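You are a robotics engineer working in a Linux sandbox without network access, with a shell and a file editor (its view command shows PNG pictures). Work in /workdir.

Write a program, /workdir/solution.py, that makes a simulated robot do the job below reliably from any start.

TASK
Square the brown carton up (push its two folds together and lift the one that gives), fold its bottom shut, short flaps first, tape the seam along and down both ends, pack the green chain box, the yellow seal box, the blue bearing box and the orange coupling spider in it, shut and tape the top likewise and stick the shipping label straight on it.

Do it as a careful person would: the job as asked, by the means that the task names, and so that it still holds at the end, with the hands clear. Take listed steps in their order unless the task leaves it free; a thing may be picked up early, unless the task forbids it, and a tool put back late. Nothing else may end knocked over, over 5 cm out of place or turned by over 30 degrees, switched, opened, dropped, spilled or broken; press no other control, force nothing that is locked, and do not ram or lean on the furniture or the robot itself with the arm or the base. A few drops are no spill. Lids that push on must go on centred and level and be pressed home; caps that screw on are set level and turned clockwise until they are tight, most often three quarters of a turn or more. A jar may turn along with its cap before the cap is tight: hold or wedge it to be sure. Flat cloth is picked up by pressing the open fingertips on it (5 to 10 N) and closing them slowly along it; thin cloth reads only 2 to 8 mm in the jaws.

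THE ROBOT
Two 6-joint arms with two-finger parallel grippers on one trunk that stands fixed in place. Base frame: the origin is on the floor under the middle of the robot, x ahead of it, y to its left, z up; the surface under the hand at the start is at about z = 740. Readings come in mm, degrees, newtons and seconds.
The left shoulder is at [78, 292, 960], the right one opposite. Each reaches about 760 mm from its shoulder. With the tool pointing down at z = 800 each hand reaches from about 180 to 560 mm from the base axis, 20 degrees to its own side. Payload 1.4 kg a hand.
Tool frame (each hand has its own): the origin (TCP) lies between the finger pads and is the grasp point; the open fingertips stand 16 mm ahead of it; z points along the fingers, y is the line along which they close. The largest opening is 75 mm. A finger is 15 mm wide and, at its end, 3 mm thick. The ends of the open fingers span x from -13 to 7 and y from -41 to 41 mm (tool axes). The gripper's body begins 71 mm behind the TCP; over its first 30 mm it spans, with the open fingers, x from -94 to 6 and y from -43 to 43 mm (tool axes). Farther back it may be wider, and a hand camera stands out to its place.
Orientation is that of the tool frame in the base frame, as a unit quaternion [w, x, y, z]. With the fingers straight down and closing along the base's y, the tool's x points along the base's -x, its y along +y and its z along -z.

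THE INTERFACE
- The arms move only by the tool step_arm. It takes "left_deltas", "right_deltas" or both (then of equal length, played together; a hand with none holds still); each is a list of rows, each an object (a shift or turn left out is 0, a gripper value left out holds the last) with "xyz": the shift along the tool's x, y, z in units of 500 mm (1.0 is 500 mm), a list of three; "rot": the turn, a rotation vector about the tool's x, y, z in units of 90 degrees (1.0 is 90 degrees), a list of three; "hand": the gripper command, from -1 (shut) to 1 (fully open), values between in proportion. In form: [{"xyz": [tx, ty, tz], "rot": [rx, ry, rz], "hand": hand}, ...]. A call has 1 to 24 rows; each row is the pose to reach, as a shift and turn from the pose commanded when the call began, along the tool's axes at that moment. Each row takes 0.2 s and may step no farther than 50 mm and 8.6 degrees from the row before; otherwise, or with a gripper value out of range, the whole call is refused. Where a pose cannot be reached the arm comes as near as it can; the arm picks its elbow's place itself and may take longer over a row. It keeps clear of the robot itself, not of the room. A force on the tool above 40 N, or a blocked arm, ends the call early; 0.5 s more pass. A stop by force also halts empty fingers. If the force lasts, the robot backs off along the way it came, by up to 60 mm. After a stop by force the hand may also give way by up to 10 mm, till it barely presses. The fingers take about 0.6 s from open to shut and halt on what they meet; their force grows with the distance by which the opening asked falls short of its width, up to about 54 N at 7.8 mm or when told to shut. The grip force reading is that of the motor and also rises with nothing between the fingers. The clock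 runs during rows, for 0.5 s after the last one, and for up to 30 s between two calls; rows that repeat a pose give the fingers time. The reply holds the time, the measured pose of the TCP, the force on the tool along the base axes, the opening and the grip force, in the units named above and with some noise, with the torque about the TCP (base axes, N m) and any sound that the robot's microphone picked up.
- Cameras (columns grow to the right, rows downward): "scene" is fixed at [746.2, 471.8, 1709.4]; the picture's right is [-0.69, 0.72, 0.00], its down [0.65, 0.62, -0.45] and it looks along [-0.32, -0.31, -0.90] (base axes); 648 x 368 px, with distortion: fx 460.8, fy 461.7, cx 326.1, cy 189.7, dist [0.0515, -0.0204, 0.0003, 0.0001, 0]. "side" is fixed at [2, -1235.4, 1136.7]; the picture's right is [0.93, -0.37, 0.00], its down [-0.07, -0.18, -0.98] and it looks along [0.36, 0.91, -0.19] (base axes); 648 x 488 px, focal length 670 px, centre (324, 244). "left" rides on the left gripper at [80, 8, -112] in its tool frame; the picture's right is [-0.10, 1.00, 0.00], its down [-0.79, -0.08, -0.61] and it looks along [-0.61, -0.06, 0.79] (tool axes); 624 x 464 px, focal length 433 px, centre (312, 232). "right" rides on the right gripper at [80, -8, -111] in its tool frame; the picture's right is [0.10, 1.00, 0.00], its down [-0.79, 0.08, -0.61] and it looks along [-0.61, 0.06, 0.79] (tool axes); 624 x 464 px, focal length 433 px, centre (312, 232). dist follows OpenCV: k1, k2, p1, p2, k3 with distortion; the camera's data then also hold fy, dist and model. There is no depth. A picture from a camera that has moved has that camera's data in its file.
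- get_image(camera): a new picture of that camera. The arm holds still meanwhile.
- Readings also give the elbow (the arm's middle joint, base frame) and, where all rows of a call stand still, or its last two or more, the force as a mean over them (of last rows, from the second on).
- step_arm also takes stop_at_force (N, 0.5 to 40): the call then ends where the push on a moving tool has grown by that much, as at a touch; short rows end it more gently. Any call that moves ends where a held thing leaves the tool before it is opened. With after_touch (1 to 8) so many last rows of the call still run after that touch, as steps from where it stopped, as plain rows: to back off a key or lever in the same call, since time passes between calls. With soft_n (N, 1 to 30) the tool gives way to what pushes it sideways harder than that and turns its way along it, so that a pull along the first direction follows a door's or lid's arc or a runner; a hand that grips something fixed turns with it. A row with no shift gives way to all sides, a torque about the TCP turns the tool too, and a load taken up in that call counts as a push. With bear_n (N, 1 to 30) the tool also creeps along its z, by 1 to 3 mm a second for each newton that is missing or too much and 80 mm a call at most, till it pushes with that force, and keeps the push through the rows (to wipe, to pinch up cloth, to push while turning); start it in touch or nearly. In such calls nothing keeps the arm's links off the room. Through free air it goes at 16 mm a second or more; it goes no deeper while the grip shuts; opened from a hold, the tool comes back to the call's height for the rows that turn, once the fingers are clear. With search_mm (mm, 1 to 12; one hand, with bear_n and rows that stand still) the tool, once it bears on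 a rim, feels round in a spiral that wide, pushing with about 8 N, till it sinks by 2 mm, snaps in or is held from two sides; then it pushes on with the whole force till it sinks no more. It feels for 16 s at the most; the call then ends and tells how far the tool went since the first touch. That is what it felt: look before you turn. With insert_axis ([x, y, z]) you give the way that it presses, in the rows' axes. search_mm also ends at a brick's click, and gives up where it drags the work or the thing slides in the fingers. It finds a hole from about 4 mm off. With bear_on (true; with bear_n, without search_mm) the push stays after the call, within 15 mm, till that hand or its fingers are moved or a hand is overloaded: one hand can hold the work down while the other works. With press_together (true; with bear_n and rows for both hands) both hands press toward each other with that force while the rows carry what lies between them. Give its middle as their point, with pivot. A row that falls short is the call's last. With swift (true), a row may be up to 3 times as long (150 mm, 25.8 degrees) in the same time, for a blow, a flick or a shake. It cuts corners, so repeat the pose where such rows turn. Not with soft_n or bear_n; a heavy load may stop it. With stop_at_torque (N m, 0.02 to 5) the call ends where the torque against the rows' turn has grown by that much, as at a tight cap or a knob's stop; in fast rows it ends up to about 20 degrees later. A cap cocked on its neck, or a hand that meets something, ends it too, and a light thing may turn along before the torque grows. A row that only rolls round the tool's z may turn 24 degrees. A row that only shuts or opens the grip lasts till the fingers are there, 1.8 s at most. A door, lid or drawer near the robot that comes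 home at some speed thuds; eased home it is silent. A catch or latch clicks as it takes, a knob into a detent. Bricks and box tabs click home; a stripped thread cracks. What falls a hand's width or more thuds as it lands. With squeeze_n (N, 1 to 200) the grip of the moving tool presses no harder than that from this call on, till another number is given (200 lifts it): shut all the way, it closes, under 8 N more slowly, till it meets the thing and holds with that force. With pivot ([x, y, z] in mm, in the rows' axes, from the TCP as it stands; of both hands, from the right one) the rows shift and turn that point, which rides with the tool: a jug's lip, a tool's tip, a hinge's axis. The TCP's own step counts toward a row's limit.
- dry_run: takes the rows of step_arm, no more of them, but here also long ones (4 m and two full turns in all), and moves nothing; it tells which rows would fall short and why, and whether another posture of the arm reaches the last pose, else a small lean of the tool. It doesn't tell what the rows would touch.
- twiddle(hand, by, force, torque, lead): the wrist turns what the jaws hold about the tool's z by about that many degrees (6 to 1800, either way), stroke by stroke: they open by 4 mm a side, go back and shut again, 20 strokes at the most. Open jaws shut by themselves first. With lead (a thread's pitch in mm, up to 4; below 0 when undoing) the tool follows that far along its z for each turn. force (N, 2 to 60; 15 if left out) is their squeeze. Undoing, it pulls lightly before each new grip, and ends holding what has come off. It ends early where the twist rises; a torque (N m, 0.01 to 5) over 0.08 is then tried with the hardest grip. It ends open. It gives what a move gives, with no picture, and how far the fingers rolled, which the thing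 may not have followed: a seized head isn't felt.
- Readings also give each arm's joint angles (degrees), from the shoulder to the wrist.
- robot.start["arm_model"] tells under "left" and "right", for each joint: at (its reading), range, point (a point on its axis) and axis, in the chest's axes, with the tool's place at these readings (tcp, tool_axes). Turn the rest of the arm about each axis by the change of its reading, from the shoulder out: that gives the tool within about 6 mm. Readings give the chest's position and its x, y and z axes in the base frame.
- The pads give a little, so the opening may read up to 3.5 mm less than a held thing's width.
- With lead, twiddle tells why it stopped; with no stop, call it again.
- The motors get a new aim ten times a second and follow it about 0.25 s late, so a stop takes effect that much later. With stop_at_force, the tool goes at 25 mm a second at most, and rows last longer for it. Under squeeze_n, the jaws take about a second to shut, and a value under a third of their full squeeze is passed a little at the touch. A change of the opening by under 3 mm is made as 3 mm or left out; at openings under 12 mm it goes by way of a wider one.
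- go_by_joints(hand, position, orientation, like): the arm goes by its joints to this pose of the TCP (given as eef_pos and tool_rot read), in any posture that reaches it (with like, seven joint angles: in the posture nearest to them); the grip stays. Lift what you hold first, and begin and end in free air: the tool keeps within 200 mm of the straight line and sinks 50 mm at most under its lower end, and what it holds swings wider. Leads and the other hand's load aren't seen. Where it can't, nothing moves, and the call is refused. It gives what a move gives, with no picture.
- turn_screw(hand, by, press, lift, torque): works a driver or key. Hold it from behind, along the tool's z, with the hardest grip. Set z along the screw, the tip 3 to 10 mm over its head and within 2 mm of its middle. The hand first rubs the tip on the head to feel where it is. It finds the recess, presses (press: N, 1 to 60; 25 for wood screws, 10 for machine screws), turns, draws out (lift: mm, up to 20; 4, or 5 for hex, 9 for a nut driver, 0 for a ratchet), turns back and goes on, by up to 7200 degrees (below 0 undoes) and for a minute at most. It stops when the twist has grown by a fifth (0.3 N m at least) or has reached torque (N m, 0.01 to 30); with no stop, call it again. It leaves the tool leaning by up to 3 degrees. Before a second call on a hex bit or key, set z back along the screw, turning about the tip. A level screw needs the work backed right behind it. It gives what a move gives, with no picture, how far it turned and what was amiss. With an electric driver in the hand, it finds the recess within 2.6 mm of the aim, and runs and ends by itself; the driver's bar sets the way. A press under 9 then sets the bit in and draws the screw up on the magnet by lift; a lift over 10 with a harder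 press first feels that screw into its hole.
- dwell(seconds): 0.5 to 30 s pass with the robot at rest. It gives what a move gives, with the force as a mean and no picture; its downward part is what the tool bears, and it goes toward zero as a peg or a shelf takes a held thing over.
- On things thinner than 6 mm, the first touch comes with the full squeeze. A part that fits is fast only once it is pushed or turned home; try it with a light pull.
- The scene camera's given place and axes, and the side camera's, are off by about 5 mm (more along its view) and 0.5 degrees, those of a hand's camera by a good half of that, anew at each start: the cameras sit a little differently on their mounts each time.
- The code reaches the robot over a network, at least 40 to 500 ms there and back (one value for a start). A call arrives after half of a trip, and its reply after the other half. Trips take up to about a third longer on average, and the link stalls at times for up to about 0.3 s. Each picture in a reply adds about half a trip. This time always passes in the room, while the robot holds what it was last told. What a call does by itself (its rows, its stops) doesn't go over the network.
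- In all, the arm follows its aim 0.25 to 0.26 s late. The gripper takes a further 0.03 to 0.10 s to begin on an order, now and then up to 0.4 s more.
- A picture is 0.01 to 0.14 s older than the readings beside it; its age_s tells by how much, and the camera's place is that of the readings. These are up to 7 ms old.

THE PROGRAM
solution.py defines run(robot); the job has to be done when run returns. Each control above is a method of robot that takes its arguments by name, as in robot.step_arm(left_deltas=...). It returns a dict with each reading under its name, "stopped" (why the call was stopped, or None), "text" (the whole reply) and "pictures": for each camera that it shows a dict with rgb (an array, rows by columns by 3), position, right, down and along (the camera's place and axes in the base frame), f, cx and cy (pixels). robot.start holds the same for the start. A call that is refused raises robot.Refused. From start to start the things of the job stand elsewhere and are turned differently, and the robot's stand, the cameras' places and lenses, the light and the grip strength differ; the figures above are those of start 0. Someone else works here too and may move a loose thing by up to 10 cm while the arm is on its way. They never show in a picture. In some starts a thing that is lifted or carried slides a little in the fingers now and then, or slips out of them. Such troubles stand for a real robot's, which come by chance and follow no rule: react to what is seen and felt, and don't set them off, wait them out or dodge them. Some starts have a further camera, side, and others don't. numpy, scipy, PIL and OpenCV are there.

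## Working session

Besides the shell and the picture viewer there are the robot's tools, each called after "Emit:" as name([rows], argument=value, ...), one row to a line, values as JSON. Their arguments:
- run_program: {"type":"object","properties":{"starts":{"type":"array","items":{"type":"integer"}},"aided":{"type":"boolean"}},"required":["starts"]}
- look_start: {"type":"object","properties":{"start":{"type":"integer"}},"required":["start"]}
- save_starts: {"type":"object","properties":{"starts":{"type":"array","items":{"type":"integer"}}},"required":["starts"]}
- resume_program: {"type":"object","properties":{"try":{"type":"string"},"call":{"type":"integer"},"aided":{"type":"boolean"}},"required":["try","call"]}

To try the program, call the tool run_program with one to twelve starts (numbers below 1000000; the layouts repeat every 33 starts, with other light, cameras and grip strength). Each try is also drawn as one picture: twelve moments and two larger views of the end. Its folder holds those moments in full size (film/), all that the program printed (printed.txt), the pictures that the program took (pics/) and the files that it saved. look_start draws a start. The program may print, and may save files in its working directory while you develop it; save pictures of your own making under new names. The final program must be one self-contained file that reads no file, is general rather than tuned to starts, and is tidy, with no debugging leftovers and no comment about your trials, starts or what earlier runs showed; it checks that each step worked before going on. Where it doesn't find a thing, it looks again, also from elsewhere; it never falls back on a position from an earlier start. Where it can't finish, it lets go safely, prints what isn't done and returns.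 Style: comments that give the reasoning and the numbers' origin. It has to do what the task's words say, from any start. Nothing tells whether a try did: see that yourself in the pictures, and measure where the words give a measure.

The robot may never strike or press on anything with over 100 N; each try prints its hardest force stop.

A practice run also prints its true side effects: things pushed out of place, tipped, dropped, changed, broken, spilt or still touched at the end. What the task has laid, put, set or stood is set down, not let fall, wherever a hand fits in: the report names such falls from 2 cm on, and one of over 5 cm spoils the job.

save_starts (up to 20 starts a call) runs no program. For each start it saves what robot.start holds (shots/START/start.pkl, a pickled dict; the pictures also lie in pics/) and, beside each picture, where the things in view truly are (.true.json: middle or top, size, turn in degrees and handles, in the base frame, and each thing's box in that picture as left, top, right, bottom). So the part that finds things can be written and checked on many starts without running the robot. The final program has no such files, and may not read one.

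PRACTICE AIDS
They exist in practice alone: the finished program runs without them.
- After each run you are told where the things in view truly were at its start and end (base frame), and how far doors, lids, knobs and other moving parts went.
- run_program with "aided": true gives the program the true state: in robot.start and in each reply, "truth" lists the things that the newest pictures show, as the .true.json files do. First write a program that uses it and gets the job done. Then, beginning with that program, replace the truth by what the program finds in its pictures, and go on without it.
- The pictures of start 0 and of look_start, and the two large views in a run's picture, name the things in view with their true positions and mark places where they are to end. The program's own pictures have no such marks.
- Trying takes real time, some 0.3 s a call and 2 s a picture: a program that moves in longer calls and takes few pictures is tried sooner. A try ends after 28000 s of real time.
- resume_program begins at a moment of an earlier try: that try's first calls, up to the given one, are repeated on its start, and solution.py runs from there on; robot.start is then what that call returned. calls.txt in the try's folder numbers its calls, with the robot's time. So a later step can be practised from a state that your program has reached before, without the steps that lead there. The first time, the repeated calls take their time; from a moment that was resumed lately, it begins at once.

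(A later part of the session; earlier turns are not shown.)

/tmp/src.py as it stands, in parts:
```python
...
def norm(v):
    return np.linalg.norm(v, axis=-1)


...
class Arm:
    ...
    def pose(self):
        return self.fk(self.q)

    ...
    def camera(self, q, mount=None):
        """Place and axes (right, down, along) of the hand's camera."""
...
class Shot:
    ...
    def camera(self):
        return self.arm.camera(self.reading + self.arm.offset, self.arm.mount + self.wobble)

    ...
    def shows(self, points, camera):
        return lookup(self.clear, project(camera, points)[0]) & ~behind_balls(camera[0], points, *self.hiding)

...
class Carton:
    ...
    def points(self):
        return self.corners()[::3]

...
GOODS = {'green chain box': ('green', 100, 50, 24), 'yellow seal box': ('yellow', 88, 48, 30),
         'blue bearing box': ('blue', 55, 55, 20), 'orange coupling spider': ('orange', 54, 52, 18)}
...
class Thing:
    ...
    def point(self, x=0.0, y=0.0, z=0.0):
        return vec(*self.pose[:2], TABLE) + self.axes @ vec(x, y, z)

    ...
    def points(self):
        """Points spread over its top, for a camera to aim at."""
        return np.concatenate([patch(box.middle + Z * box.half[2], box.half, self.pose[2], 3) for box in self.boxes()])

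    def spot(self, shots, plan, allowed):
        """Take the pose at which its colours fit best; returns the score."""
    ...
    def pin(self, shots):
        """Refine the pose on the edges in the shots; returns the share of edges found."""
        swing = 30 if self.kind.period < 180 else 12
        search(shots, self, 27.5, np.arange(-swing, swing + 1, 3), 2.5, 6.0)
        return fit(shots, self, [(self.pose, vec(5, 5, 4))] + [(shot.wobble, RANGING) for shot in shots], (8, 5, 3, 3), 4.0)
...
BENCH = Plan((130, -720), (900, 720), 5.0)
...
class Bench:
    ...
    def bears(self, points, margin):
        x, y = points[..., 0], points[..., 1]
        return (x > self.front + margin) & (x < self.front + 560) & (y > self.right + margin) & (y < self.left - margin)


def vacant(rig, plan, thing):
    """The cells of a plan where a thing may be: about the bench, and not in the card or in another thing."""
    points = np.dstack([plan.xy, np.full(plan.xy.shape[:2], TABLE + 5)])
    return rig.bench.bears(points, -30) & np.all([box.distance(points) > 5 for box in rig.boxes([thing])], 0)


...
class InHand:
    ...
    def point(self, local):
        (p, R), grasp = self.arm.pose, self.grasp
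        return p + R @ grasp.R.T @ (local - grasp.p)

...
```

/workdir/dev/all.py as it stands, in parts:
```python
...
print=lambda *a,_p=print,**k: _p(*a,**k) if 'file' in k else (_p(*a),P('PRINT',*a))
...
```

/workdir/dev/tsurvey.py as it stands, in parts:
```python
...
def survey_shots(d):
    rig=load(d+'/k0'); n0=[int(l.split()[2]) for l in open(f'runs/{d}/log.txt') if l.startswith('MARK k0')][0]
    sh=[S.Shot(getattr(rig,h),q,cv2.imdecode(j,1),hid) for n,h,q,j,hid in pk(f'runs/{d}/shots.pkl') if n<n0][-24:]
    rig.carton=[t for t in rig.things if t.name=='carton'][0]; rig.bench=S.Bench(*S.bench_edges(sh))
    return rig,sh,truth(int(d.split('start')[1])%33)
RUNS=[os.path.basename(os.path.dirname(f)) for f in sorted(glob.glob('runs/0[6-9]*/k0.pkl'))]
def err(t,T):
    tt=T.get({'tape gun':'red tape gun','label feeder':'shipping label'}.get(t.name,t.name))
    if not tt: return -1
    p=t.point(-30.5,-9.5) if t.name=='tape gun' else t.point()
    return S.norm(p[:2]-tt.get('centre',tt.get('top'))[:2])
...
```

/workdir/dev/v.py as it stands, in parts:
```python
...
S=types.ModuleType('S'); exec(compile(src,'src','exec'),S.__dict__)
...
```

```bash
cd /workdir && cat src/d_eyes.py && cat dev/tsurvey.py && cat dev/v.py
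```

```text
# ------------------------------------------------------------------ pictures

WIDTH, HEIGHT, FOCAL = 624, 464, 433.0
CENTRE = vec(311.5, 231.5)
WOBBLE = vec(1, 1, 1, 0.2, 0.2, 0.2)    # what a calibrated camera still errs from picture to picture
RANGING = vec(0, 0, 8, 0, 0, 0)         # and its distance from a thing, which only a near one of known size reveals
# What the left hand's own open fingers and body hide in its picture; the right hand's is the mirror image.
OWN_HAND = [[(195, 183), (208, 200), (206, 440), (0, 464), (10, 380), (150, 235)],
            [(424, 163), (416, 175), (440, 372), (624, 372), (624, 330), (520, 245)],
            [(318, 380), (624, 365), (624, 464), (206, 464), (206, 440), (318, 432)]]


def open_view(arm):
    hidden = np.zeros((HEIGHT, WIDTH), np.uint8)
    for corners in OWN_HAND:
        cv2.fillPoly(hidden, [np.int32(corners)], 1)
    return cv2.dilate(hidden, np.ones((25, 25), np.uint8))[:, ::arm.side] == 0


def project(camera, points):
    """Pixels and depths of points for one camera or a stack of cameras."""
    place, axes = camera
    v = (points - place[..., None, :]) @ axes
    return CENTRE + FOCAL * v[..., :2] / np.maximum(v[..., 2:], 1), v[..., 2]


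def lookup(mask, pixels):
    """A mask's values at pixels; False outside the picture."""
    u, v = np.round(np.moveaxis(pixels, -1, 0)).astype(int)
    inside = (u >= 0) & (u < WIDTH) & (v >= 0) & (v < HEIGHT)
    return inside & mask[np.clip(v, 0, HEIGHT - 1), np.clip(u, 0, WIDTH - 1)]


def behind_balls(eye, points, centres, radii):
    """Which points are hidden from the eye (or eyes) by any of the balls."""
    sight = points - eye[..., None, :]
    to_ball = centres - eye[..., None, :]
    along = unit(sight) @ np.swapaxes(to_ball, -1, -2)
    miss = (to_ball ** 2).sum(-1)[..., None, :] - along ** 2
    return ((miss < radii ** 2) & (along > 0) & (along < norm(sight)[..., None])).any(-1)


class Shot:
    """A hand camera's picture with the joint readings at which it was taken."""

    def __init__(self, arm, reading, rgb, hiding):
        self.arm, self.reading, self.rgb, self.hiding = arm, reading, rgb, hiding
        self.clear = open_view(arm)
        self.wobble = np.zeros(6)
        # Logarithms make edges equally strong in light and shade; differences of them give the hue.
        r, g, b = np.moveaxis(np.log(cv2.GaussianBlur(np.float32(rgb), (0, 0), 0.8) + 10), -1, 0)
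        self.tones = np.dstack([(r + 2 * g + b) / 4, 2.5 * (r - g), 2 * (g - b)])
        self.soft = cv2.GaussianBlur(self.tones, (0, 0), 1.5)

    @property
    def camera(self):
        return self.arm.camera(self.reading + self.arm.offset, self.arm.mount + self.wobble)

    @property
    def hues(self):
        """Tones against the bench top's, which takes the camera's colour cast out, and the glare: how much lighter
        a place is than its wider surroundings."""
        around = cv2.medianBlur(np.uint8(self.tones[::4, ::4, 0] * 45), 61) / np.float32(45)
        return np.dstack([np.float32(self.tones - self.arm.bench_tone), self.tones[..., 0] - cv2.resize(around, (WIDTH, HEIGHT))])

    def shows(self, points, camera):
        return lookup(self.clear, project(camera, points)[0]) & ~behind_balls(camera[0], points, *self.hiding)

    def sample(self, image, pixels):
        flat = np.float32(pixels).reshape(len(pixels), -1, 2)
        values = cv2.remap(image, flat, None, cv2.INTER_LINEAR, borderMode=cv2.BORDER_REPLICATE)
        return values.reshape(*pixels.shape[:-1], -1)


def rays(camera, pixels):
    return unit(np.concatenate([(pixels - CENTRE) / FOCAL, np.ones((*pixels.shape[:-1], 1))], -1)) @ camera[1].T


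class Blocks:
    """A thing's shape as blocks, each given as (middle, axes, half sizes)."""

    def __init__(self, blocks):
        self.middle, self.axes, self.half = (np.array(part, float) for part in zip(*blocks))

    def place(self, index, local):
        return self.middle[index] + np.einsum('nij,nj->ni', self.axes[index], local * self.half[index])

    def cast(self, eye, directions):
        """For each ray the block that it meets first (-1: none), the distance and the face's normal."""
        origin = np.einsum('bij,bi->bj', self.axes, eye - self.middle)
        way = np.einsum('bij,ni->nbj', self.axes, directions) + 1e-9
        near = (-np.sign(way) * self.half - origin) / way
        far = (np.sign(way) * self.half - origin) / way
        depth = np.where((near.max(-1) < far.min(-1)) & (near.max(-1) > 0), near.max(-1), np.inf)
        first, n = depth.argmin(1), np.arange(len(directions))
        face = near[n, first].argmax(-1)
        normal = -self.axes[first, :, face] * np.sign(way[n, first, face])[:, None]
        return np.where(np.isfinite(depth[n, first]), first, -1), depth[n, first], normal

    def edges(self, shot, camera, spacing):
        """Points on the edges that the shot should show: block, place in it, and the outward normal in the picture."""
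        index, local, along = [], [], []
        for b, half in enumerate(self.half):
            eye = (camera[0] - self.middle[b]) @ self.axes[b]
            for k, i, j in ((0, 1, 2), (1, 2, 0), (2, 0, 1)):
                count = int(2 * half[k] / spacing)
                for si, sj in ((1, 1), (1, -1), (-1, 1), (-1, -1)):
                    faces = int(si * eye[i] > half[i]) + int(sj * eye[j] > half[j])
                    # A board's narrow side hardly differs from its face, so only its outline counts.
                    if count and (faces == 1 or faces == 2 and half.min() > 5):
                        points = np.zeros((count, 3))
                        points[:, k], points[:, i], points[:, j] = (np.arange(count) * 2 + 1) / count - 1, si, sj
                        index += [b] * count
                        local += list(points)
                        along += [self.axes[b, :, k]] * count
        index, local = np.array(index), np.array(local)
        points = self.place(index, local)
        pixels = project(camera, points)[0]
        normal = unit(project(camera, points + along)[0] - pixels + 1e-9) @ vec([0, 1], [-1, 0])
        normal *= np.sign(((pixels - project(camera, self.middle[index])[0]) * normal).sum(1) + 1e-9)[:, None]
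        inner, outer = (self.cast(camera[0], rays(camera, pixels + s * normal)) for s in (-0.7, 2.5))
        distinct = (outer[0] < 0) | (outer[1] > norm(points - camera[0]) + 12) | ((inner[2] * outer[2]).sum(1) < 0.7)
        unhidden = (inner[1] > norm(points - camera[0]) - 8) & (outer[1] > norm(points - camera[0]) - 8)
        keep = distinct & unhidden & shot.shows(points, camera)
        return index[keep], local[keep], normal[keep]


def find_edges(shot, pixels, normals, reach):
    """The strongest edge within `reach` pixels along each normal: its offset and its strength."""
    steps = np.arange(-reach - 1, reach + 2)
    sideways = normals @ vec([0, 1], [-1, 0])
    grid = (pixels[:, None, None] + steps[:, None, None] * normals[:, None, None]
            + vec(-2, 0, 2)[:, None] * sideways[:, None, None])
    profile = shot.sample(shot.tones, grid).mean(2)
    slope = norm(profile[:, 2:] - profile[:, :-2]) * lookup(shot.clear, grid[:, 1:-1, 1])
    peak = np.zeros_like(slope)
    peak[:, 1:-1] = slope[:, 1:-1] * (slope[:, 1:-1] >= np.maximum(slope[:, 2:], slope[:, :-2]))
    best = (np.sqrt(np.minimum(peak, 0.5)) * np.exp(-0.5 * (steps[1:-1] / reach) ** 2)).argmax(1).clip(1, 2 * reach - 1)
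    before, at, after = (slope[np.arange(len(best)), best + k] for k in (-1, 0, 1))
    fraction = np.clip((after - before) / (2 * np.maximum(2 * at - before - after, 1e-6)), -0.5, 0.5)
    return best - reach + fraction, peak[np.arange(len(best)), best]


def fit(shots, thing, unknowns, reaches=(12, 8, 5, 3, 3), spacing=7.0, keep=True):
    """Adjust the unknowns till the thing's edges lie on those in the shots.

    Each unknown is (array, spread): the array is changed in place, and held to its first value with that
    spread. Returns the share of the expected edge points that were found within 1.5 pixels or 1.3 mm."""
    slots = [(array, k) for array, spread in unknowns for k in np.flatnonzero(np.broadcast_to(spread, array.shape))]
    spreads = np.concatenate([np.broadcast_to(spread, array.shape).ravel() for array, spread in unknowns])
    spreads = spreads[spreads > 0]
    prior = vec(*(array[k] for array, k in slots))

    def misses(values):
        for (array, k), value in zip(slots, values):
            array[k] = value
        blocks = Blocks(thing.blocks())
        return np.concatenate([(project(shot.camera, blocks.place(index, local))[0] * normal).sum(1) - target
                               for shot, index, local, normal, target in matches])

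    values = prior.copy()
    for reach in reaches:
        blocks, matches, strength, within = Blocks(thing.blocks()), [], [], []
        for shot in shots:
            camera = shot.camera
            index, local, normal = blocks.edges(shot, camera, spacing)
            if len(index):
                pixels, depth = project(camera, blocks.place(index, local))
                offset, found = find_edges(shot, pixels, normal, reach)
                matches.append((shot, index, local, normal, (pixels * normal).sum(1) + offset))
                strength.append(found)
                within.append(np.clip(1.3 * FOCAL / depth, 1.5, 3))
        if not matches:
            return 0.0
        # Grain alone gives slopes of about 0.03. Points along one edge err together, so each counts a quarter.
        trust = 0.25 * np.clip((np.concatenate(strength) - 0.03) / 0.1, 0, 1)
        miss = misses(values)
        slopes = np.column_stack([misses(values + step) - miss for step in np.eye(len(values)) * 0.01]) / 0.01
        change = np.zeros(len(values))
        for scale in np.geomspace(reach, max(1, reach / 4), 8):
            weight = trust / (1 + ((miss + slopes @ change) / scale) ** 2) ** 2
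            change = -np.linalg.solve(slopes.T @ (slopes * weight[:, None]) + np.diag(spreads ** -2.0),
                                      slopes.T @ (weight * miss) + (values - prior) / spreads ** 2)
        values = values + change
        miss = misses(values)
    if not keep:
        misses(prior)
    return np.mean((np.abs(miss) < np.concatenate(within)) & (trust > 0.05))


def contrast(shots, thing, shifts, spacing):
    """For each shift of a thing the sum of the contrasts across its edges in the shots, and the number of points."""
    blocks, total, count = Blocks(thing.blocks()), np.zeros(len(shifts)), 0
    for shot in shots:
        index, local, normal = blocks.edges(shot, shot.camera, spacing)
        if len(index):
            pixels = project(shot.camera, (blocks.place(index, local) + shifts[:, None]).reshape(-1, 3))[0]
            pixels = pixels.reshape(len(shifts), -1, 2)
            step = norm(shot.sample(shot.soft, pixels + 2.5 * normal) - shot.sample(shot.soft, pixels - 2.5 * normal))
            total += (np.sqrt(np.minimum(step, 0.8)) * lookup(shot.clear, pixels)).sum(1)
            count += len(index)
    return total, count


def search(shots, thing, span, yaws, step=3.0, spacing=9.0):
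    """Try shifts of up to `span` mm and these turns on a thing; leave it where its edges meet the most contrast."""
    pose = thing.pose
    steps = np.arange(-span, span + 1, step)
    shifts = np.stack(np.meshgrid(steps, steps, [0]), -1).reshape(-1, 3)
    first, best = pose.copy(), (-1, pose.copy())
    for yaw in yaws:
        pose[2] = first[2] + yaw
        total, count = contrast(shots, thing, shifts, spacing)
        if total.max() / (count + 10) > best[0]:
            best = total.max() / (count + 10), np.r_[first[:2] + shifts[total.argmax(), :2], pose[2:]]
    pose[:] = best[1]
    return best[0]


def sweep(shots, thing, angles, k, values):
    """Try these values for one of a thing's angles and leave it at the best; an edge on plain card counts against."""
    scores = []
    for angles[k] in values:
        total, count = contrast(shots, thing, np.zeros((1, 3)), 7.0)
        scores.append(total[0] - 0.3 * count)
    angles[k] = values[np.argmax(scores)]


def viewpoints(rig, arm, points, distance, lowest=50, side=None, count=30000):
    """Postures from which the hand's camera sees the points, and which of them each one shows."""
    random, middle = rig.random, points.mean(0)
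    up = random.uniform(lowest, min(90, lowest + 50), count)
    round_ = random.uniform(-180, 180, count) if side is None else random.normal(side, 15, count)
    back = np.column_stack([cos(up) * cos(round_), cos(up) * sin(round_), sin(up)])
    right = unit(np.cross(back, random.normal(size=(count, 3))))
    # The free part of the picture is its upper half, so the camera aims 12 degrees under the middle.
    axes = np.stack([right, np.cross(right, back), -back], -1) @ turn(X * -12)
    place, own_axes = arm.camera(arm.q)
    p, R = arm.pose
    tool = axes @ own_axes.T @ R
    eye = middle + back * random.uniform(*distance, (count, 1))
    q, spare = arm.ik(eye - tool @ (R.T @ (place - p)), tool)
    q = q[spare > 8][:500]
    q = q[rig.clearance(arm, q, 75) > 30]
    cameras = arm.camera(q)
    return q, lookup(open_view(arm), project(cameras, points)[0]) & ~behind_balls(cameras[0], points, *rig.other(arm).screen)


def snap(rig, arm):
    rgb = rig.robot.get_image(camera=arm.name)['pictures'][arm.name]['rgb']
    return Shot(arm, arm.reading, rgb, rig.other(arm).screen)


def look(rig, arm, points, distance=(300, 480), lowest=50, side=None, facing=None, unlike=()):
    """A picture of the points from a posture that shows most of them and is not far away. It may be wanted from
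    a `side`, square to a face that is `facing` some way, or from elsewhere than the shots `unlike`."""
    for widen in (0, 60, 150):
        q, seen = viewpoints(rig, arm, points, (distance[0], distance[1] + widen), lowest - widen / 6, side)
        views, worth = unit(arm.camera(q)[0] - points.mean(0)), seen.mean(1)
        if facing is not None:
            worth = worth * np.minimum(views @ facing * 2, 1)
        for shot in unlike:
            worth = worth * np.clip(norm(views - unit(shot.camera[0] - points.mean(0))) * 2, 0.3, 1)
        for best in np.argsort(np.abs(q - arm.q).max(1) / 600 - worth)[:3]:
            if rig.route(arm, q[best], 75) is not None:
                rig.go(arm, q[best], 75)
                return snap(rig, arm)
    raise Trouble(f'the {arm.name} camera finds no view')


def patch(middle, half, yaw=0.0, count=5):
    """A level grid of points."""
    steps = np.linspace(-1, 1, count)
    return vec(*(middle + a * half[0] * heading(yaw) + b * half[1] * heading(yaw + 90) for a in steps for b in steps))


class Plan:
    """A level grid on which pictures are laid together, as if seen from straight above."""

    def __init__(self, low, high, cell):
        self.low, self.cell = vec(*low), cell
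        self.xy = np.stack(np.meshgrid(*(np.arange(a, b, cell) for a, b in zip(low, high)), indexing='ij'), -1)

    def lay(self, shots, z, colour):
        """For each shot and cell: 1 where that colour is seen at height z, 0 where another is, NaN if unseen."""
        points = np.dstack([self.xy, np.full(self.xy.shape[:2], z)])
        layers = []
        for shot in shots:
            camera = shot.camera
            pixels = project(camera, points.reshape(-1, 3))[0].reshape(self.xy.shape)
            seen = lookup(shot.clear, pixels)
            seen[seen] = ~behind_balls(camera[0], points[seen], *shot.hiding)
            layers.append(np.where(seen, colour(*np.moveaxis(shot.sample(shot.hues, pixels), -1, 0)), np.nan))
        return np.array(layers)

    def share(self, shots, z, colour):
        layers = self.lay(shots, z, colour)
        return np.nansum(layers, 0) / np.maximum(np.isfinite(layers).sum(0), 1)

    def match(self, parts, yaws, size, allowed=True):
        """The place and turn at which outlines fit best. Each part is (share map, test of points in the thing's
        axes); the score is the share inside the outline less that in a band round it, at best 1."""
        steps = np.arange(-int(size / self.cell), int(size / self.cell) + 1) * self.cell
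        grid = np.stack(np.meshgrid(steps, steps, indexing='ij'), -1)
        best = (-1, None)
        for yaw in yaws:
            score = 0
            for share, outline in parts:
                inside = np.uint8(outline(*np.moveaxis(grid @ turn(Z * yaw)[:2, :2], -1, 0)))
                band = cv2.dilate(inside, np.ones((9, 9), np.uint8)) - inside
                kernel = np.float32(inside / inside.sum() - band / band.sum())
                score = score + cv2.filter2D(np.float32(share), -1, kernel, borderType=cv2.BORDER_CONSTANT) / len(parts)
            score = score * allowed
            if score.max() > best[0]:
                best = (score.max(), np.append(self.xy[np.unravel_index(score.argmax(), score.shape)], yaw))
        return best
# replays the survey's spotting on logged runs
import sys; sys.path.insert(0,'dev')
from v import *
def survey_shots(d):
    rig=load(d+'/k0'); n0=[int(l.split()[2]) for l in open(f'runs/{d}/log.txt') if l.startswith('MARK k0')][0]
    sh=[S.Shot(getattr(rig,h),q,cv2.imdecode(j,1),hid) for n,h,q,j,hid in pk(f'runs/{d}/shots.pkl') if n<n0][-24:]
    rig.carton=[t for t in rig.things if t.name=='carton'][0]; rig.bench=S.Bench(*S.bench_edges(sh))
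    return rig,sh,truth(int(d.split('start')[1])%33)
RUNS=[os.path.basename(os.path.dirname(f)) for f in sorted(glob.glob('runs/0[6-9]*/k0.pkl'))]
def err(t,T):
    tt=T.get({'tape gun':'red tape gun','label feeder':'shipping label'}.get(t.name,t.name))
    if not tt: return -1
    p=t.point(-30.5,-9.5) if t.name=='tape gun' else t.point()
    return S.norm(p[:2]-tt.get('centre',tt.get('top'))[:2])
if __name__=='__main__':
  for d in sys.argv[1:] or RUNS:
    rig,sh,T=survey_shots(d); rig.things=[rig.carton]; out=[]
    for t in map(S.Thing,('tape gun','label feeder',*S.GOODS)):
        s=S.locate(rig,t,sh) if hasattr(S,'locate') else t.spot(sh,S.BENCH,S.vacant(rig,S.BENCH,t)); rig.things.append(t); e=err(t,T)
        out.append('%s %.2f e%d%s'%(t.name[0],s,e,' !!%s'%t.pose[:2] if e>20 else ''))
    print(d,*out,sep=' | ')
import sys,os,pickle,glob,types,numpy as np,cv2
src=''.join(open(f).read() for f in sorted(glob.glob('/workdir/src/[a-y]_*.py')))
S=types.ModuleType('S'); exec(compile(src,'src','exec'),S.__dict__)
open('/tmp/src.py','w').write(src)
np.set_printoptions(precision=1,suppress=True,linewidth=200)
def pk(f):
    f=open(f,'rb'); L=[]
    while True:
        try: L.append(pickle.load(f))
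        except EOFError: return L
def q_of(arm,pc):
    # joint readings from the picture's own camera data
    place=np.array(pc['position']); A=np.array([pc['right'],pc['down'],pc['along']]).T
    q0=np.array([0,0,100,70,90,0.]); c,a=arm.camera(q0,np.zeros(6)); p,R=arm.fk(q0)
    tool=A@a.T@R
    return arm.ik(place-tool@(R.T@(c-p)),tool)[0]
def draw(shot,blocks,col=(0,255,255),im=None,sp=4):
    im=shot.rgb.copy() if im is None else im
    cam=shot.camera; i,l,n=blocks.edges(shot,cam,sp)
    if len(i):
        for u,v in S.project(cam,blocks.place(i,l))[0]: im[int(round(v)),int(round(u))]=col
    return im
def mont(ims,cols,sc=1,f='/tmp/m.png'):
    ims=[cv2.resize(i,None,fx=sc,fy=sc,interpolation=cv2.INTER_AREA if sc<1 else cv2.INTER_CUBIC) for i in ims]
    h=max(i.shape[0] for i in ims); w=max(i.shape[1] for i in ims)
    M=np.zeros((h*((len(ims)+cols-1)//cols),w*cols,3),np.uint8)
    for j,i in enumerate(ims): M[h*(j//cols):h*(j//cols)+i.shape[0],w*(j%cols):w*(j%cols)+i.shape[1]]=i
    cv2.imwrite(f,M[...,::-1])
NOB=(np.zeros((1,3)),np.zeros(1))
def over(d):
    sh,cal,c0,c,T=pickle.load(open(f'/workdir/runs/{d}/over.pkl','rb')); arms={h:S.Arm(h) for h in('left','right')}
    for a,k in zip(arms.values(),cal): a.offset,a.seat,a.mount,a.bench_tone=k
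    return arms,[S.Shot(arms[h],q,rgb,hid) for h,q,rgb,hid in sh],c,T
def ortho(shots,low,high,cell,z,yaw=0,org=(0,0),mode='median'):
    pl=S.Plan(low,high,cell); P=np.dstack([pl.xy@S.turn(S.Z*yaw)[:2,:2].T+org,np.full(pl.xy.shape[:2],z)]); L=[]
    for s in shots:
        uv=S.project(s.camera,P.reshape(-1,3))[0].reshape(pl.xy.shape); im=np.float32(s.sample(s.rgb,uv)); im[~S.lookup(s.clear,uv)]=np.nan; L.append(im)
    import warnings; warnings.simplefilter('ignore')
    return np.ascontiguousarray(np.uint8(np.nan_to_num(np.nanmedian(L,0)))[::-1,::-1])
import json
def truth(st):
    T={}
    for f in sorted(glob.glob(f'/workdir/shots/{st}/pics/*.true.json')):
        j=json.load(open(f)); j=j if isinstance(j,list) else next(v for v in j.values() if isinstance(v,list))
        T.update({t['name']:t for t in j})
    return T
def layout(st):
    """a Rig with the true layout of a start (bench edges and card guessed)"""
    from fake import Fake
    T=truth(st); rig=S.Rig(Fake(st)); c=T.get('carton leaflet')
    B=json.load(open('/workdir/dev/benches.json')).get(str(st))
    rig.bench=S.Bench(*B[:3]); x,y,yaw=B[3:]; ax=S.turn(S.Z*yaw); le=ax@S.turn(S.Y*26)
    rig.fixtures+=[S.Box(S.vec(x,y,740)+le@S.vec(15,0,150),(20,215,152),le),S.Box(S.vec(x,y,740)+ax@S.vec(115,0,60),(85,215,60),ax)]
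    for n in ('tape gun','label feeder',*S.GOODS):
        t=S.Thing(n); tt=T[{'tape gun':'red tape gun','label feeder':'shipping label'}.get(n,n)]
        t.pose[:]=*tt.get('centre',tt.get('top'))[:2],tt['yaw']+90*('label' in n)
        if n=='tape gun': t.pose[:2]+=(t.axes@[30.5,9.5,0])[:2]
        rig.things.append(t)
    tt=T['brown carton']; rig.things.append(S.Carton((*(np.array(tt['centre'][:2])+75*S.heading(tt['yaw'])[:2]),tt['yaw'])))
    return rig
def load(f):
    u=pickle.Unpickler(open('/workdir/runs/'+f+'.pkl','rb')); u.persistent_load=lambda k: None if k=='ROBOT' else getattr(S,k); return u.load()[1]
def shots(d,rig):
    return {n:S.Shot(getattr(rig,h),q,cv2.imdecode(j,1),hid) for n,h,q,j,hid in pk(f'/workdir/runs/{d}/shots.pkl')}
```

```bash
cd /workdir && python3 dev/tsurvey.py 2>&1 | tail -40; cat src/g_handle.py
```

```text
067_start1 | t 0.70 e-1 | l 0.44 e3 | g 0.65 e7 | y 0.61 e3 | b 0.80 e2 | o 0.66 e6
067_start12 | t 0.73 e8 | l 0.43 e15 | g 0.74 e2 | y 0.73 e306 !![290. 675.] | b 0.82 e2 | o 0.50 e1
067_start20 | t 0.68 e-1 | l 0.40 e3 | g 0.59 e2 | y 0.50 e1003 !![ 235. -635.] | b 0.67 e5 | o 0.53 e652 !![ 165. -420.]
067_start29 | t 0.57 e10 | l 0.48 e11 | g 0.73 e5 | y 0.65 e1105 !![ 325. -525.] | b 0.74 e5 | o 0.55 e325 !![365. 650.]
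067_start3 | t 0.65 e9 | l 0.60 e8 | g 0.66 e2 | y 0.65 e359 !![695. 510.] | b 0.78 e2 | o 0.59 e424 !![245. 495.]
067_start6 | t 0.72 e-1 | l 0.52 e8 | g 0.68 e22 !![660. 385.] | y 0.67 e9 | b 0.75 e10 | o 0.63 e10
071_start0 | t 0.74 e-1 | l 0.63 e10 | g 0.61 e11 | y 0.74 e172 !![240. 525.] | b 0.79 e10 | o 0.71 e13
071_start1 | t 0.71 e-1 | l 0.41 e3 | g 0.67 e7 | y 0.62 e5 | b 0.80 e2 | o 0.64 e291 !![260. 590.]
071_start10 | t 0.70 e-1 | l 0.60 e3 | g 0.67 e1 | y 0.70 e3 | b 0.82 e3 | o 0.70 e6
071_start12 | t 0.71 e12 | l 0.41 e15 | g 0.75 e2 | y 0.71 e305 !![295. 675.] | b 0.83 e3 | o 0.51 e6
071_start18 | t 0.71 e-1 | l 0.59 e7 | g 0.63 e7 | y 0.66 e4 | b 0.72 e3 | o 0.59 e520 !![305. 675.]
071_start20 | t 0.68 e-1 | l 0.42 e10 | g 0.58 e2 | y 0.56 e1003 !![ 235. -635.] | b 0.66 e5 | o 0.53 e442 !![540. 560.]
071_start24 | t 0.77 e4 | l 0.70 e9 | g 0.72 e7 | y 0.58 e1141 !![ 355. -585.] | b 0.87 e9 | o 0.51 e688 !![ 295. -230.]


# -------------------------------------------------------- moving loose things

class Grasp:
    """The tool's pose in the axes of the thing that it holds."""

    def __init__(self, p, R):
        self.p, self.R = p, R

    def aim(self, origin, axes, opening=None):
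        return Aim(origin + axes @ self.p, axes @ self.R, opening)


def good_grasps(thing, leans=range(-45, 26, 5), rolls=(0, -10, 10), ahead=0):
    """Grasps across a good, with the fingertips 12 mm under its top and `ahead` of its middle."""
    def grasp(towards, R):
        return Grasp(Z * (GOODS[thing.name][3] - 12) + heading(towards) * ahead - R @ FINGERTIP + R @ X * 2, R)

    return [grasp(towards, tool(towards, lean, roll)) for roll in rolls for lean in leans
            for towards in range(0, 360, thing.kind.period)]


def carrying_grasps():
    """Grasps of the gun's handle, as near to its weight as the roll allows, with the camera toward either end."""
    return [Grasp(vec(-88 + min(lean, 0) * 0.8, HANDLE_Y, HANDLE_HEIGHT - 2), tool(towards, lean * cos(towards)))
            for lean in (15, 25, 35, 45, 0, -15, -30) for towards in (180, 0)]


# With the camera toward the roller, the wrist can follow the whole stroke of the tape.
TAPING_GRASP = Grasp(vec(-85, HANDLE_Y, HANDLE_HEIGHT - 2), tool(0, 15))


def gape(thing):
    return min(75, thing.kind.width + 26)


def ease(rig, arm, thing, poses, grasp):
    """For many poses of a thing: the room (degrees of joint travel or mm, at most 14) that the hand has to take
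    it there with this grasp."""
    axes = turn(Z * poses[:, 2:])
    p = np.column_stack([poses[:, :2], np.full(len(poses), TABLE)]) + axes @ grasp.p
    q, spare = arm.ik(np.stack([p, p + 60 * Z]), np.stack([axes @ grasp.R] * 2))
    room = np.minimum(spare.min(0), 14)
    fair = room > 0
    if fair.any():
        gap = rig.clearance(arm, q[:, fair], gape(thing), [thing], REST, low=True).min(0)
        room[fair] = np.minimum(room[fair], gap + 6)
    return room


def usable(rig, arm, thing, grasps):
    """Those grasps that can be made where the thing lies, the easiest and most upright first."""
    rooms = [ease(rig, arm, thing, thing.pose[None], grasp)[0] for grasp in grasps]
    ranks = [room - 4 * grasp.R[2, 2] - 25 * abs(grasp.R[2, 1]) for room, grasp in zip(rooms, grasps)]
    return [grasps[k] for k in np.argsort(ranks)[::-1] if rooms[k] > 1]


def free_poses(rig, thing, keep_off, side):
    """Poses on one side of the bench in which a thing lies safely, clear of the others and of these boxes."""
    bench = rig.bench
    poses = np.stack(np.meshgrid(np.arange(bench.front + 40, 740, 15), side * np.arange(60, 700, 15),
                                 np.arange(-180, 180, 10 if thing.kind.period == 360 else 15)), -1).reshape(-1, 3)
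    poses = poses[bench.bears(poses, 65)]
    outline = np.concatenate([patch(vec(x, y, 10), (length / 2, width / 2), 0, 6)
                              for x, y, length, width, _ in thing.kind.bulk])
    for box, gap in [(box, 14) for box in rig.boxes([thing])] + [(box, 0) for box in keep_off]:
        near = box.distance(np.insert(poses[:, :2], 2, TABLE + 10, 1)) < norm(outline).max() + gap
        points = outline @ np.swapaxes(turn(Z * poses[near, 2:]), 1, 2) + np.insert(poses[near, :2], 2, TABLE, 1)[:, None]
        near[near] = box.distance(points).min(1) < gap
        poses = poses[~near]
    return poses


def plan_move(rig, arm, thing, grasps, keep_off, later):
    """A grasp, and a free pose at which the thing can be set down with it and be taken with one of `later`."""
    poses = free_poses(rig, thing, keep_off, arm.side)
    poses = poses[np.argsort(norm(poses[:, :2] - thing.pose[:2]))]
    best = (4, None, None)
    for batch in np.array_split(poses, len(poses) // 600 + 1) if len(poses) else ():
        again = np.max([ease(rig, arm, thing, batch, grasp) for grasp in later], 0)
        batch, again = batch[again > 4], again[again > 4]
        for grasp in grasps[:8] if len(batch) else ():
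            room = np.minimum(again, ease(rig, arm, thing, batch, grasp))
            if room.max() > best[0] + 1:
                best = room.max(), grasp, batch[room.argmax()]
        if best[0] > 11:
            break
    return best[1:]


def hover(rig, arm, points, R):
    """A picture of points from nearly the posture in which the hand will work there: the arm errs as it will then."""
    for distance in vec(1, 0.85) * (170 + 0.7 * norm(np.ptp(points, axis=0))):
        # Seen 24 degrees off the fingers' line, they are in the upper half of the picture.
        aim = Aim(points.mean(0) - R @ (vec(80, 0, -112) + distance * vec(-sin(24), 0, cos(24))), R, 75)
        spare, gap = rig.room({arm: [aim]})
        if spare > 4 and gap > 15:
            rig.go(arm, aim)
            return snap(rig, arm)
    return look(rig, arm, points, (240, 360), 60)


def line_up(thing, shot, across):
    """Refine a thing's pose in a picture from just above the grasp, most of all `across`, where the fingers close.
    False if its colour is not there: it may have been moved while the hand came."""
    before, shifts = thing.pose.copy(), np.arange(-20, 21)[:, None] * unit(across * (1, 1, 0))
    thing.pose += shifts[contrast([shot], thing, shifts, 4.0)[0].argmax()]
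    if fit([shot], thing, [(thing.pose, vec(3, 3, 2)), (shot.wobble, RANGING)], (10, 6, 4, 3), 3.0) < 0.4:
        thing.pose[:], shot.wobble[:] = before, 0
    (x, y, *_, top), colour = thing.kind.parts[0], COLOURS[thing.kind.marks[0][0]]
    pixels = project(shot.camera, patch(thing.point(x + 25 * (x < 0), y, top), (14, 5), thing.pose[2]))[0]
    pixels = pixels[lookup(shot.clear, pixels)]
    return len(pixels) < 8 or colour(*shot.sample(shot.hues, pixels[None])[0].T).mean() > 0.25


def pick(rig, arm, thing, grasp):
    """Take a thing and lift it. False if it is not where it was, or was missed."""
    before = thing.pose.copy()
    if not sight(rig, thing, hover(rig, arm, thing.points(), thing.axes @ grasp.R)):
        find(rig, arm, thing)
        return False
    thing.pose[2] = before[2] + wrap(thing.pose[2] - before[2], thing.kind.period)
    if norm(thing.pose - before) > 25 or ease(rig, arm, thing, thing.pose[None], grasp)[0] < 0:
        return False
    rig.go(arm, grasp.aim(thing.point(z=70), thing.axes, 75))
    if not line_up(thing, snap(rig, arm), arm.pose[1][:, 1]):
        return False
    above, near, at = (grasp.aim(thing.point(z=z), thing.axes, gape(thing)) for z in (60, 26, 0))
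    rig.move({arm: above}, 15, hold=1)
    rig.move({arm: near}, 15)
    rig.settle({arm: near}, 2.0, 2)
    if rig.move({arm: at}, 8) and norm(arm.pose[0] - at.p) < 8:
        rig.grip(arm, 0, squeeze_n=thing.kind.squeeze)
        if abs(arm.opening - thing.kind.width) < 7:
            balls = np.concatenate([patch(box.middle, box.half - box.half[2] / 2, thing.pose[2], 3) for box in thing.boxes()])
            radii = np.repeat([box.half[2] * 1.2 for box in thing.boxes()], 9)
            arm.held, arm.grasp, arm.load = thing, grasp, np.column_stack([(balls - at.p) @ at.R, radii])
            thing.home = thing.pose.copy() if thing.home is None else thing.home
            rig.shift({arm: 60 * Z}, 15)
            return True
    rig.grip(arm, gape(thing), squeeze_n=200)
    rig.shift({arm: 60 * Z}, 15)
    return False


def put(rig, arm, pose):
    """Set the held thing down at a pose on the bench and lift the hand off it."""
    thing, grasp, origin, axes = arm.held, arm.grasp, vec(*pose[:2], TABLE), turn(Z * pose[2])
    rig.go(arm, grasp.aim(origin + 60 * Z, axes))
    thing.pose[:] = pose
    near = grasp.aim(origin + 14 * Z, axes)
    rig.move({arm: near}, 15)
    rig.settle({arm: near}, 2.5, 2)
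    rig.move({arm: grasp.aim(origin - 2 * Z, axes)}, 5, hold=1)
    rig.release(arm)
    rig.grip(arm, gape(thing), squeeze_n=200)
    rig.shift({arm: 65 * Z}, 12)


def draw_near(rig, arm, thing, grasps):
    """Drag a thing that no grasp reaches to where one does, with the shut fingertips pressed on its top."""
    find(rig, arm, thing)
    top = thing.point(z=max(part[-1] for part in thing.kind.parts))
    drags = vec(*(heading(angle) * length for length in (40, 70, 110) for angle in range(0, 360, 20)))
    gaps = np.min([box.distance(thing.points() - Z * 10 + drags[:, None, None] * vec(0, 0.3, 0.6, 1)[:, None, None])
                   for box in rig.boxes([thing])], (0, 3))
    drags = drags[(gaps.min(1) >= np.minimum(gaps[:, 0] - 1, 8)) & rig.bench.bears(top + drags, 60)]
    rooms = np.max([ease(rig, arm, thing, thing.pose + drags, grasp) for grasp in grasps], 0)
    home = bearing(arm.base - top)
    tools = [tool(home + off, -lean, roll) for off, lean, roll in (
        (0, 15, 0), (0, 30, 0), (0, 40, 0), (0, 48, 0), (70, 20, 55), (-70, 20, -55), (70, 20, 65), (-70, 20, -65))]
    for drag in drags[np.argsort(-rooms, kind='stable')[:12]]:
        for R in tools:
            # The soft wrist trails by some 10 mm while it drags.
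            end = top + drag + unit(drag) * 10
            way = [at_tip(top + Z * 30, R, 0), at_tip(top, R, 0, -8 * Z), at_tip(end, R, 0, -8 * Z),
                   at_tip(top + drag, R, 0), at_tip(top + drag + Z * 50, R, 0)]
            if min(rig.room({arm: way}, [thing])) > 3:
                thing.home = thing.pose.copy() if thing.home is None else thing.home
                rig.go(arm, way[0])
                rig.settle({arm: way[0]}, 2.5, 2)
                rig.move({arm: way[1:]}, 10)
                thing.pose += drag
                return find(rig, arm, thing)
    raise Trouble(f'the {thing.name} is out of reach')


def set_aside(rig, arm, thing, grasps, keep_off, *wishes):
    """Move a thing to a free place from which it can be taken again; each wish is a list of grasps for that."""
    for _ in range(6):
        try:
            fit_ones = usable(rig, arm, thing, grasps)
            if not fit_ones:
                draw_near(rig, arm, thing, grasps[:60])
                continue
            grasp, pose = next((plan for plan in (plan_move(rig, arm, thing, fit_ones, keep_off, later)
                                                  for later in wishes) if plan[0]), (None, None))
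            if grasp is None:
                break
            if pick(rig, arm, thing, grasp):
                return put(rig, arm, pose)
        except Slipped:
            recover(rig, arm, thing)
    raise Trouble(f'the {thing.name} could not be moved aside')


def recover(rig, arm, thing):
    """Find a thing that has just left the fingers. They stay shut till they are clear of it."""
    rig.shift({arm: 60 * Z})
    find(rig, arm, thing)


def in_the_way(thing, boxes):
    return min(box.distance(thing.points() - 5 * Z).min() for box in boxes) < 0
```

```bash
cd /workdir && cat > dev/tloc.py <<'E'
import sys; sys.path.insert(0,'dev')
from tsurvey import *
import time
def cands(rig,t,sh,colour,n):
    allowed=S.vacant(rig,S.BENCH,t); out=[]
    k=t.kind; old=k.marks; k.marks=[(colour,)+old[0][1:]]
    for i in range(n):
        s=t.spot(sh,S.BENCH,allowed); out.append((s,t.pose.copy())); allowed=allowed&(S.norm(S.BENCH.xy-t.pose[:2])>40)
    k.marks=old; return out
def one(d):
    rig,sh,T=survey_shots(d); rig.things=[rig.carton]; L=[]
    for t in map(S.Thing,('tape gun','label feeder','green chain box','blue bearing box','yellow seal box','orange coupling spider')):
        if t.name[0] in 'yo':
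            hue=S.GOODS[t.name][0]; best=None
            for col in (hue,'glossy '+hue):
                o=[]
                for s,p in cands(rig,t,sh,col,3):
                    t.pose[:]=p; e=err(t,T)
                    near=sorted([x for x in sh if x.shows(t.points(),x.camera).mean()>0.8],key=lambda x:S.norm(x.camera[0]-t.point()))[:4]
                    shares=[]
                    for x in near:
                        t.pose[:]=p; shares.append(t.pin([x])); x.wobble[:]=0
                    o.append('%s%.2f e%d in%d [%s]'%('*' if e<20 else ' ',s,e,rig.bench.bears(p,25),' '.join('%.2f'%v for v in shares)))
                    if e<20: best=p
                L.append(f'{d[4:]:8s}{col:14s}'+' |'.join(o))
            if best is not None: t.pose[:]=best
        else: t.spot(sh,S.BENCH,S.vacant(rig,S.BENCH,t))
        rig.things.append(t)
    return '\n'.join(L)
from multiprocessing import Pool
if __name__=='__main__':
    for r in Pool(6).map(one,sys.argv[1:] or RUNS): print(r)
E
nproc; time OMP_NUM_THREADS=1 python3 dev/tloc.py
```

```text
2
start1  yellow        *0.85 e3 in1 [0.94 0.90] | 0.45 e42 in1 [0.90] | 0.38 e37 in1 [0.94 0.89]
start1  glossy yellow *0.61 e3 in1 [0.94 0.89] | 0.55 e196 in0 [] | 0.50 e503 in1 [0.30 0.34 0.34 0.32]
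start1  orange        *0.69 e6 in1 [0.84 0.72 0.71 0.73] | 0.33 e685 in1 [0.46 0.45 0.58] | 0.16 e676 in1 [0.45 0.45 0.45 0.49]
start1  glossy orange *0.66 e6 in1 [0.84 0.72 0.70 0.72] | 0.48 e1012 in0 [0.21] | 0.45 e319 in0 []
start12 yellow        *0.32 e5 in1 [1.00 0.98 0.85] | 0.16 e37 in1 [1.00 0.87 0.89] | 0.10 e43 in1 [0.62 0.37 0.75 0.73]
start12 glossy yellow  0.72 e306 in0 [0.10] | 0.57 e266 in0 [] | 0.46 e377 in1 [0.19 0.26 0.39 0.34]
start12 orange        *0.30 e15 in1 [0.82 0.65 0.69 0.79] | 0.22 e557 in1 [0.51 0.34 0.46 0.59] | 0.12 e458 in1 [0.40 0.29 0.42 0.44]
start12 glossy orange *0.50 e1 in1 [0.84 0.69 0.79] | 0.46 e594 in1 [0.39] | 0.45 e520 in0 [0.15]
start20 yellow         0.12 e755 in1 [0.53] |*0.09 e7 in1 [0.89 0.74] | 0.08 e739 in1 []
start20 glossy yellow  0.50 e1003 in0 [] | 0.49 e390 in1 [0.39 0.16 0.22 0.36] | 0.49 e786 in0 []
start20 orange         0.36 e22 in1 [0.86 0.64 0.72 0.67] | 0.27 e668 in1 [0.37 0.60 0.46 0.43] | 0.13 e115 in1 [0.36 0.53 0.59 0.62]
start20 glossy orange  0.53 e652 in0 [] | 0.52 e254 in1 [] | 0.49 e445 in1 [0.14]
start29 yellow         0.55 e31 in1 [0.53] |*0.33 e11 in1 [0.70] | 0.21 e71 in1 [0.63]
start29 glossy yellow  0.65 e1105 in0 [] | 0.56 e745 in1 [0.20 0.26 0.56 0.36] | 0.55 e1054 in1 []
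start29 orange         0.50 e33 in1 [0.90 0.49] | 0.22 e739 in1 [0.32 0.49 0.54] | 0.17 e603 in1 [0.36 0.30 0.30 0.32]
start29 glossy orange  0.55 e325 in1 [0.48] | 0.52 e1074 in0 [0.23] | 0.50 e919 in1 []
start3  yellow        *0.80 e5 in1 [0.70] | 0.36 e38 in1 [0.34 0.59] | 0.28 e45 in1 [0.64]
start3  glossy yellow  0.65 e359 in1 [0.22] | 0.54 e23 in1 [0.72] | 0.52 e1065 in0 []
start3  orange        *0.70 e8 in1 [0.77 0.74] | 0.18 e641 in1 [0.50 0.49 0.46 0.49] | 0.17 e671 in1 [0.41 0.32 0.57]
start3  glossy orange  0.59 e424 in0 [] | 0.58 e285 in1 [0.33] |*0.58 e8 in1 [0.75 0.75]
start6  yellow        *0.79 e9 in1 [0.96 0.98 0.80] | 0.37 e42 in1 [0.24 0.36 0.62] | 0.35 e43 in1 [0.95 0.79]
start6  glossy yellow *0.66 e9 in1 [0.98 0.98 0.79] | 0.63 e962 in0 [] | 0.60 e347 in1 []
start6  orange        *0.64 e15 in1 [0.79 0.63 0.75 0.73] | 0.31 e441 in1 [0.46 0.55 0.56 0.47] | 0.31 e456 in1 [0.48 0.57]
start6  glossy orange *0.63 e10 in1 [0.77 0.70 0.74 0.73] | 0.60 e818 in0 [] | 0.56 e697 in1 []
start0  yellow        *0.88 e6 in1 [0.76] | 0.36 e46 in1 [0.70] | 0.35 e34 in1 [0.60]
start0  glossy yellow *0.73 e6 in1 [0.79] | 0.73 e172 in0 [0.41] | 0.56 e155 in0 [0.24]
start0  orange        *0.58 e14 in1 [0.78 0.74] | 0.24 e806 in1 [0.31 0.47 0.46] | 0.09 e826 in1 [0.50]
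start0  glossy orange *0.71 e13 in1 [0.78] | 0.63 e266 in0 [0.22] | 0.58 e111 in1 [0.16]
start1  yellow        *0.87 e3 in1 [0.90 0.89] | 0.41 e42 in1 [0.89] | 0.38 e37 in1 [0.90 0.89]
start1  glossy yellow *0.62 e3 in1 [0.90 0.89] | 0.47 e503 in1 [0.32 0.33 0.34 0.38] | 0.46 e776 in1 [0.30 0.53]
start1  orange        *0.69 e6 in1 [0.86 0.75 0.74 0.67] | 0.26 e686 in1 [0.51 0.45 0.50 0.60] | 0.17 e714 in1 [0.14 0.33 0.08 0.37]
start1  glossy orange  0.64 e291 in1 [0.57] |*0.62 e6 in1 [0.86 0.74 0.74 0.70] | 0.52 e1007 in0 [0.25]
start10 yellow        *0.84 e3 in1 [0.73 0.85 0.90 0.76] | 0.34 e38 in1 [0.47 0.62 0.59 0.62] | 0.34 e43 in1 [0.23 0.74 0.72 0.70]
start10 glossy yellow *0.71 e3 in1 [0.84 0.73 0.84 0.88] | 0.64 e1008 in0 [0.25] | 0.45 e187 in1 [0.28 0.30 0.22]
start10 orange        *0.62 e6 in1 [0.76 0.65 0.73 0.64] | 0.31 e606 in1 [0.53 0.47] | 0.23 e663 in1 [0.34 0.52]
start10 glossy orange *0.70 e6 in1 [0.77 0.63 0.72 0.65] | 0.48 e936 in0 [0.35] | 0.47 e276 in1 [0.52 0.50 0.47]
start12 yellow        *0.28 e5 in1 [1.00 0.96 0.80] | 0.16 e37 in1 [1.00 0.85 0.83] | 0.08 e43 in1 [0.65 0.49 0.75 0.67]
start12 glossy yellow  0.71 e306 in0 [0.21] | 0.54 e261 in0 [0.21] |*0.47 e5 in1 [1.00 0.96 0.75]
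start12 orange        *0.31 e15 in1 [0.84 0.63 0.73 0.88] | 0.29 e543 in1 [0.44 0.32 0.46 0.46] | 0.14 e465 in1 [0.43 0.41]
start12 glossy orange *0.51 e6 in0 [0.85 0.70 0.88] | 0.48 e505 in0 [] | 0.47 e598 in1 []
start18 yellow         0.38 e24 in1 [0.67 0.95] |*0.22 e17 in1 [0.67 0.95] | 0.18 e63 in1 [0.39 0.75]
start18 glossy yellow *0.68 e4 in1 [0.67 0.95] | 0.54 e207 in0 [0.53] | 0.53 e180 in1 [0.47]
start18 orange         0.42 e20 in1 [0.78 0.83 0.72 0.73] | 0.21 e573 in1 [0.48 0.61 0.37 0.37] | 0.09 e20 in1 [0.78 0.75 0.83 0.81]
start18 glossy orange  0.59 e520 in0 [] |*0.54 e6 in1 [0.77 0.73 0.83 0.85] | 0.50 e652 in1 [0.21 0.13]
start20 yellow         0.14 e745 in1 [0.48] | 0.09 e26 in1 [0.76 0.72] | 0.08 e739 in1 []
start20 glossy yellow  0.56 e1003 in0 [] | 0.49 e786 in0 [] | 0.47 e393 in1 [0.33 0.33 0.35 0.25]
start20 orange         0.37 e22 in1 [0.84 0.68 0.67 0.65] | 0.27 e132 in1 [0.47 0.51 0.62 0.63] | 0.19 e667 in1 [0.32 0.58 0.45 0.41]
start20 glossy orange  0.53 e442 in1 [0.15] | 0.53 e651 in0 [] | 0.50 e254 in1 []
start24 yellow        *0.82 e8 in1 [0.72 0.88] | 0.43 e45 in1 [0.60 0.70] | 0.40 e36 in1 [0.54 0.87]
start24 glossy yellow  0.57 e124 in0 [] | 0.57 e1141 in0 [0.12] | 0.47 e693 in1 [0.33 0.50 0.29 0.25]
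start24 orange        *0.74 e9 in1 [0.78 0.72] | 0.25 e743 in1 [0.47 0.50 0.55] | 0.23 e698 in1 [0.44 0.35 0.54]
start24 glossy orange  0.55 e1042 in0 [0.16] | 0.51 e688 in0 [] | 0.46 e77 in0 [0.18 0.30]
real	1m2.355s
user	1m55.412s
sys	0m2.637s
```

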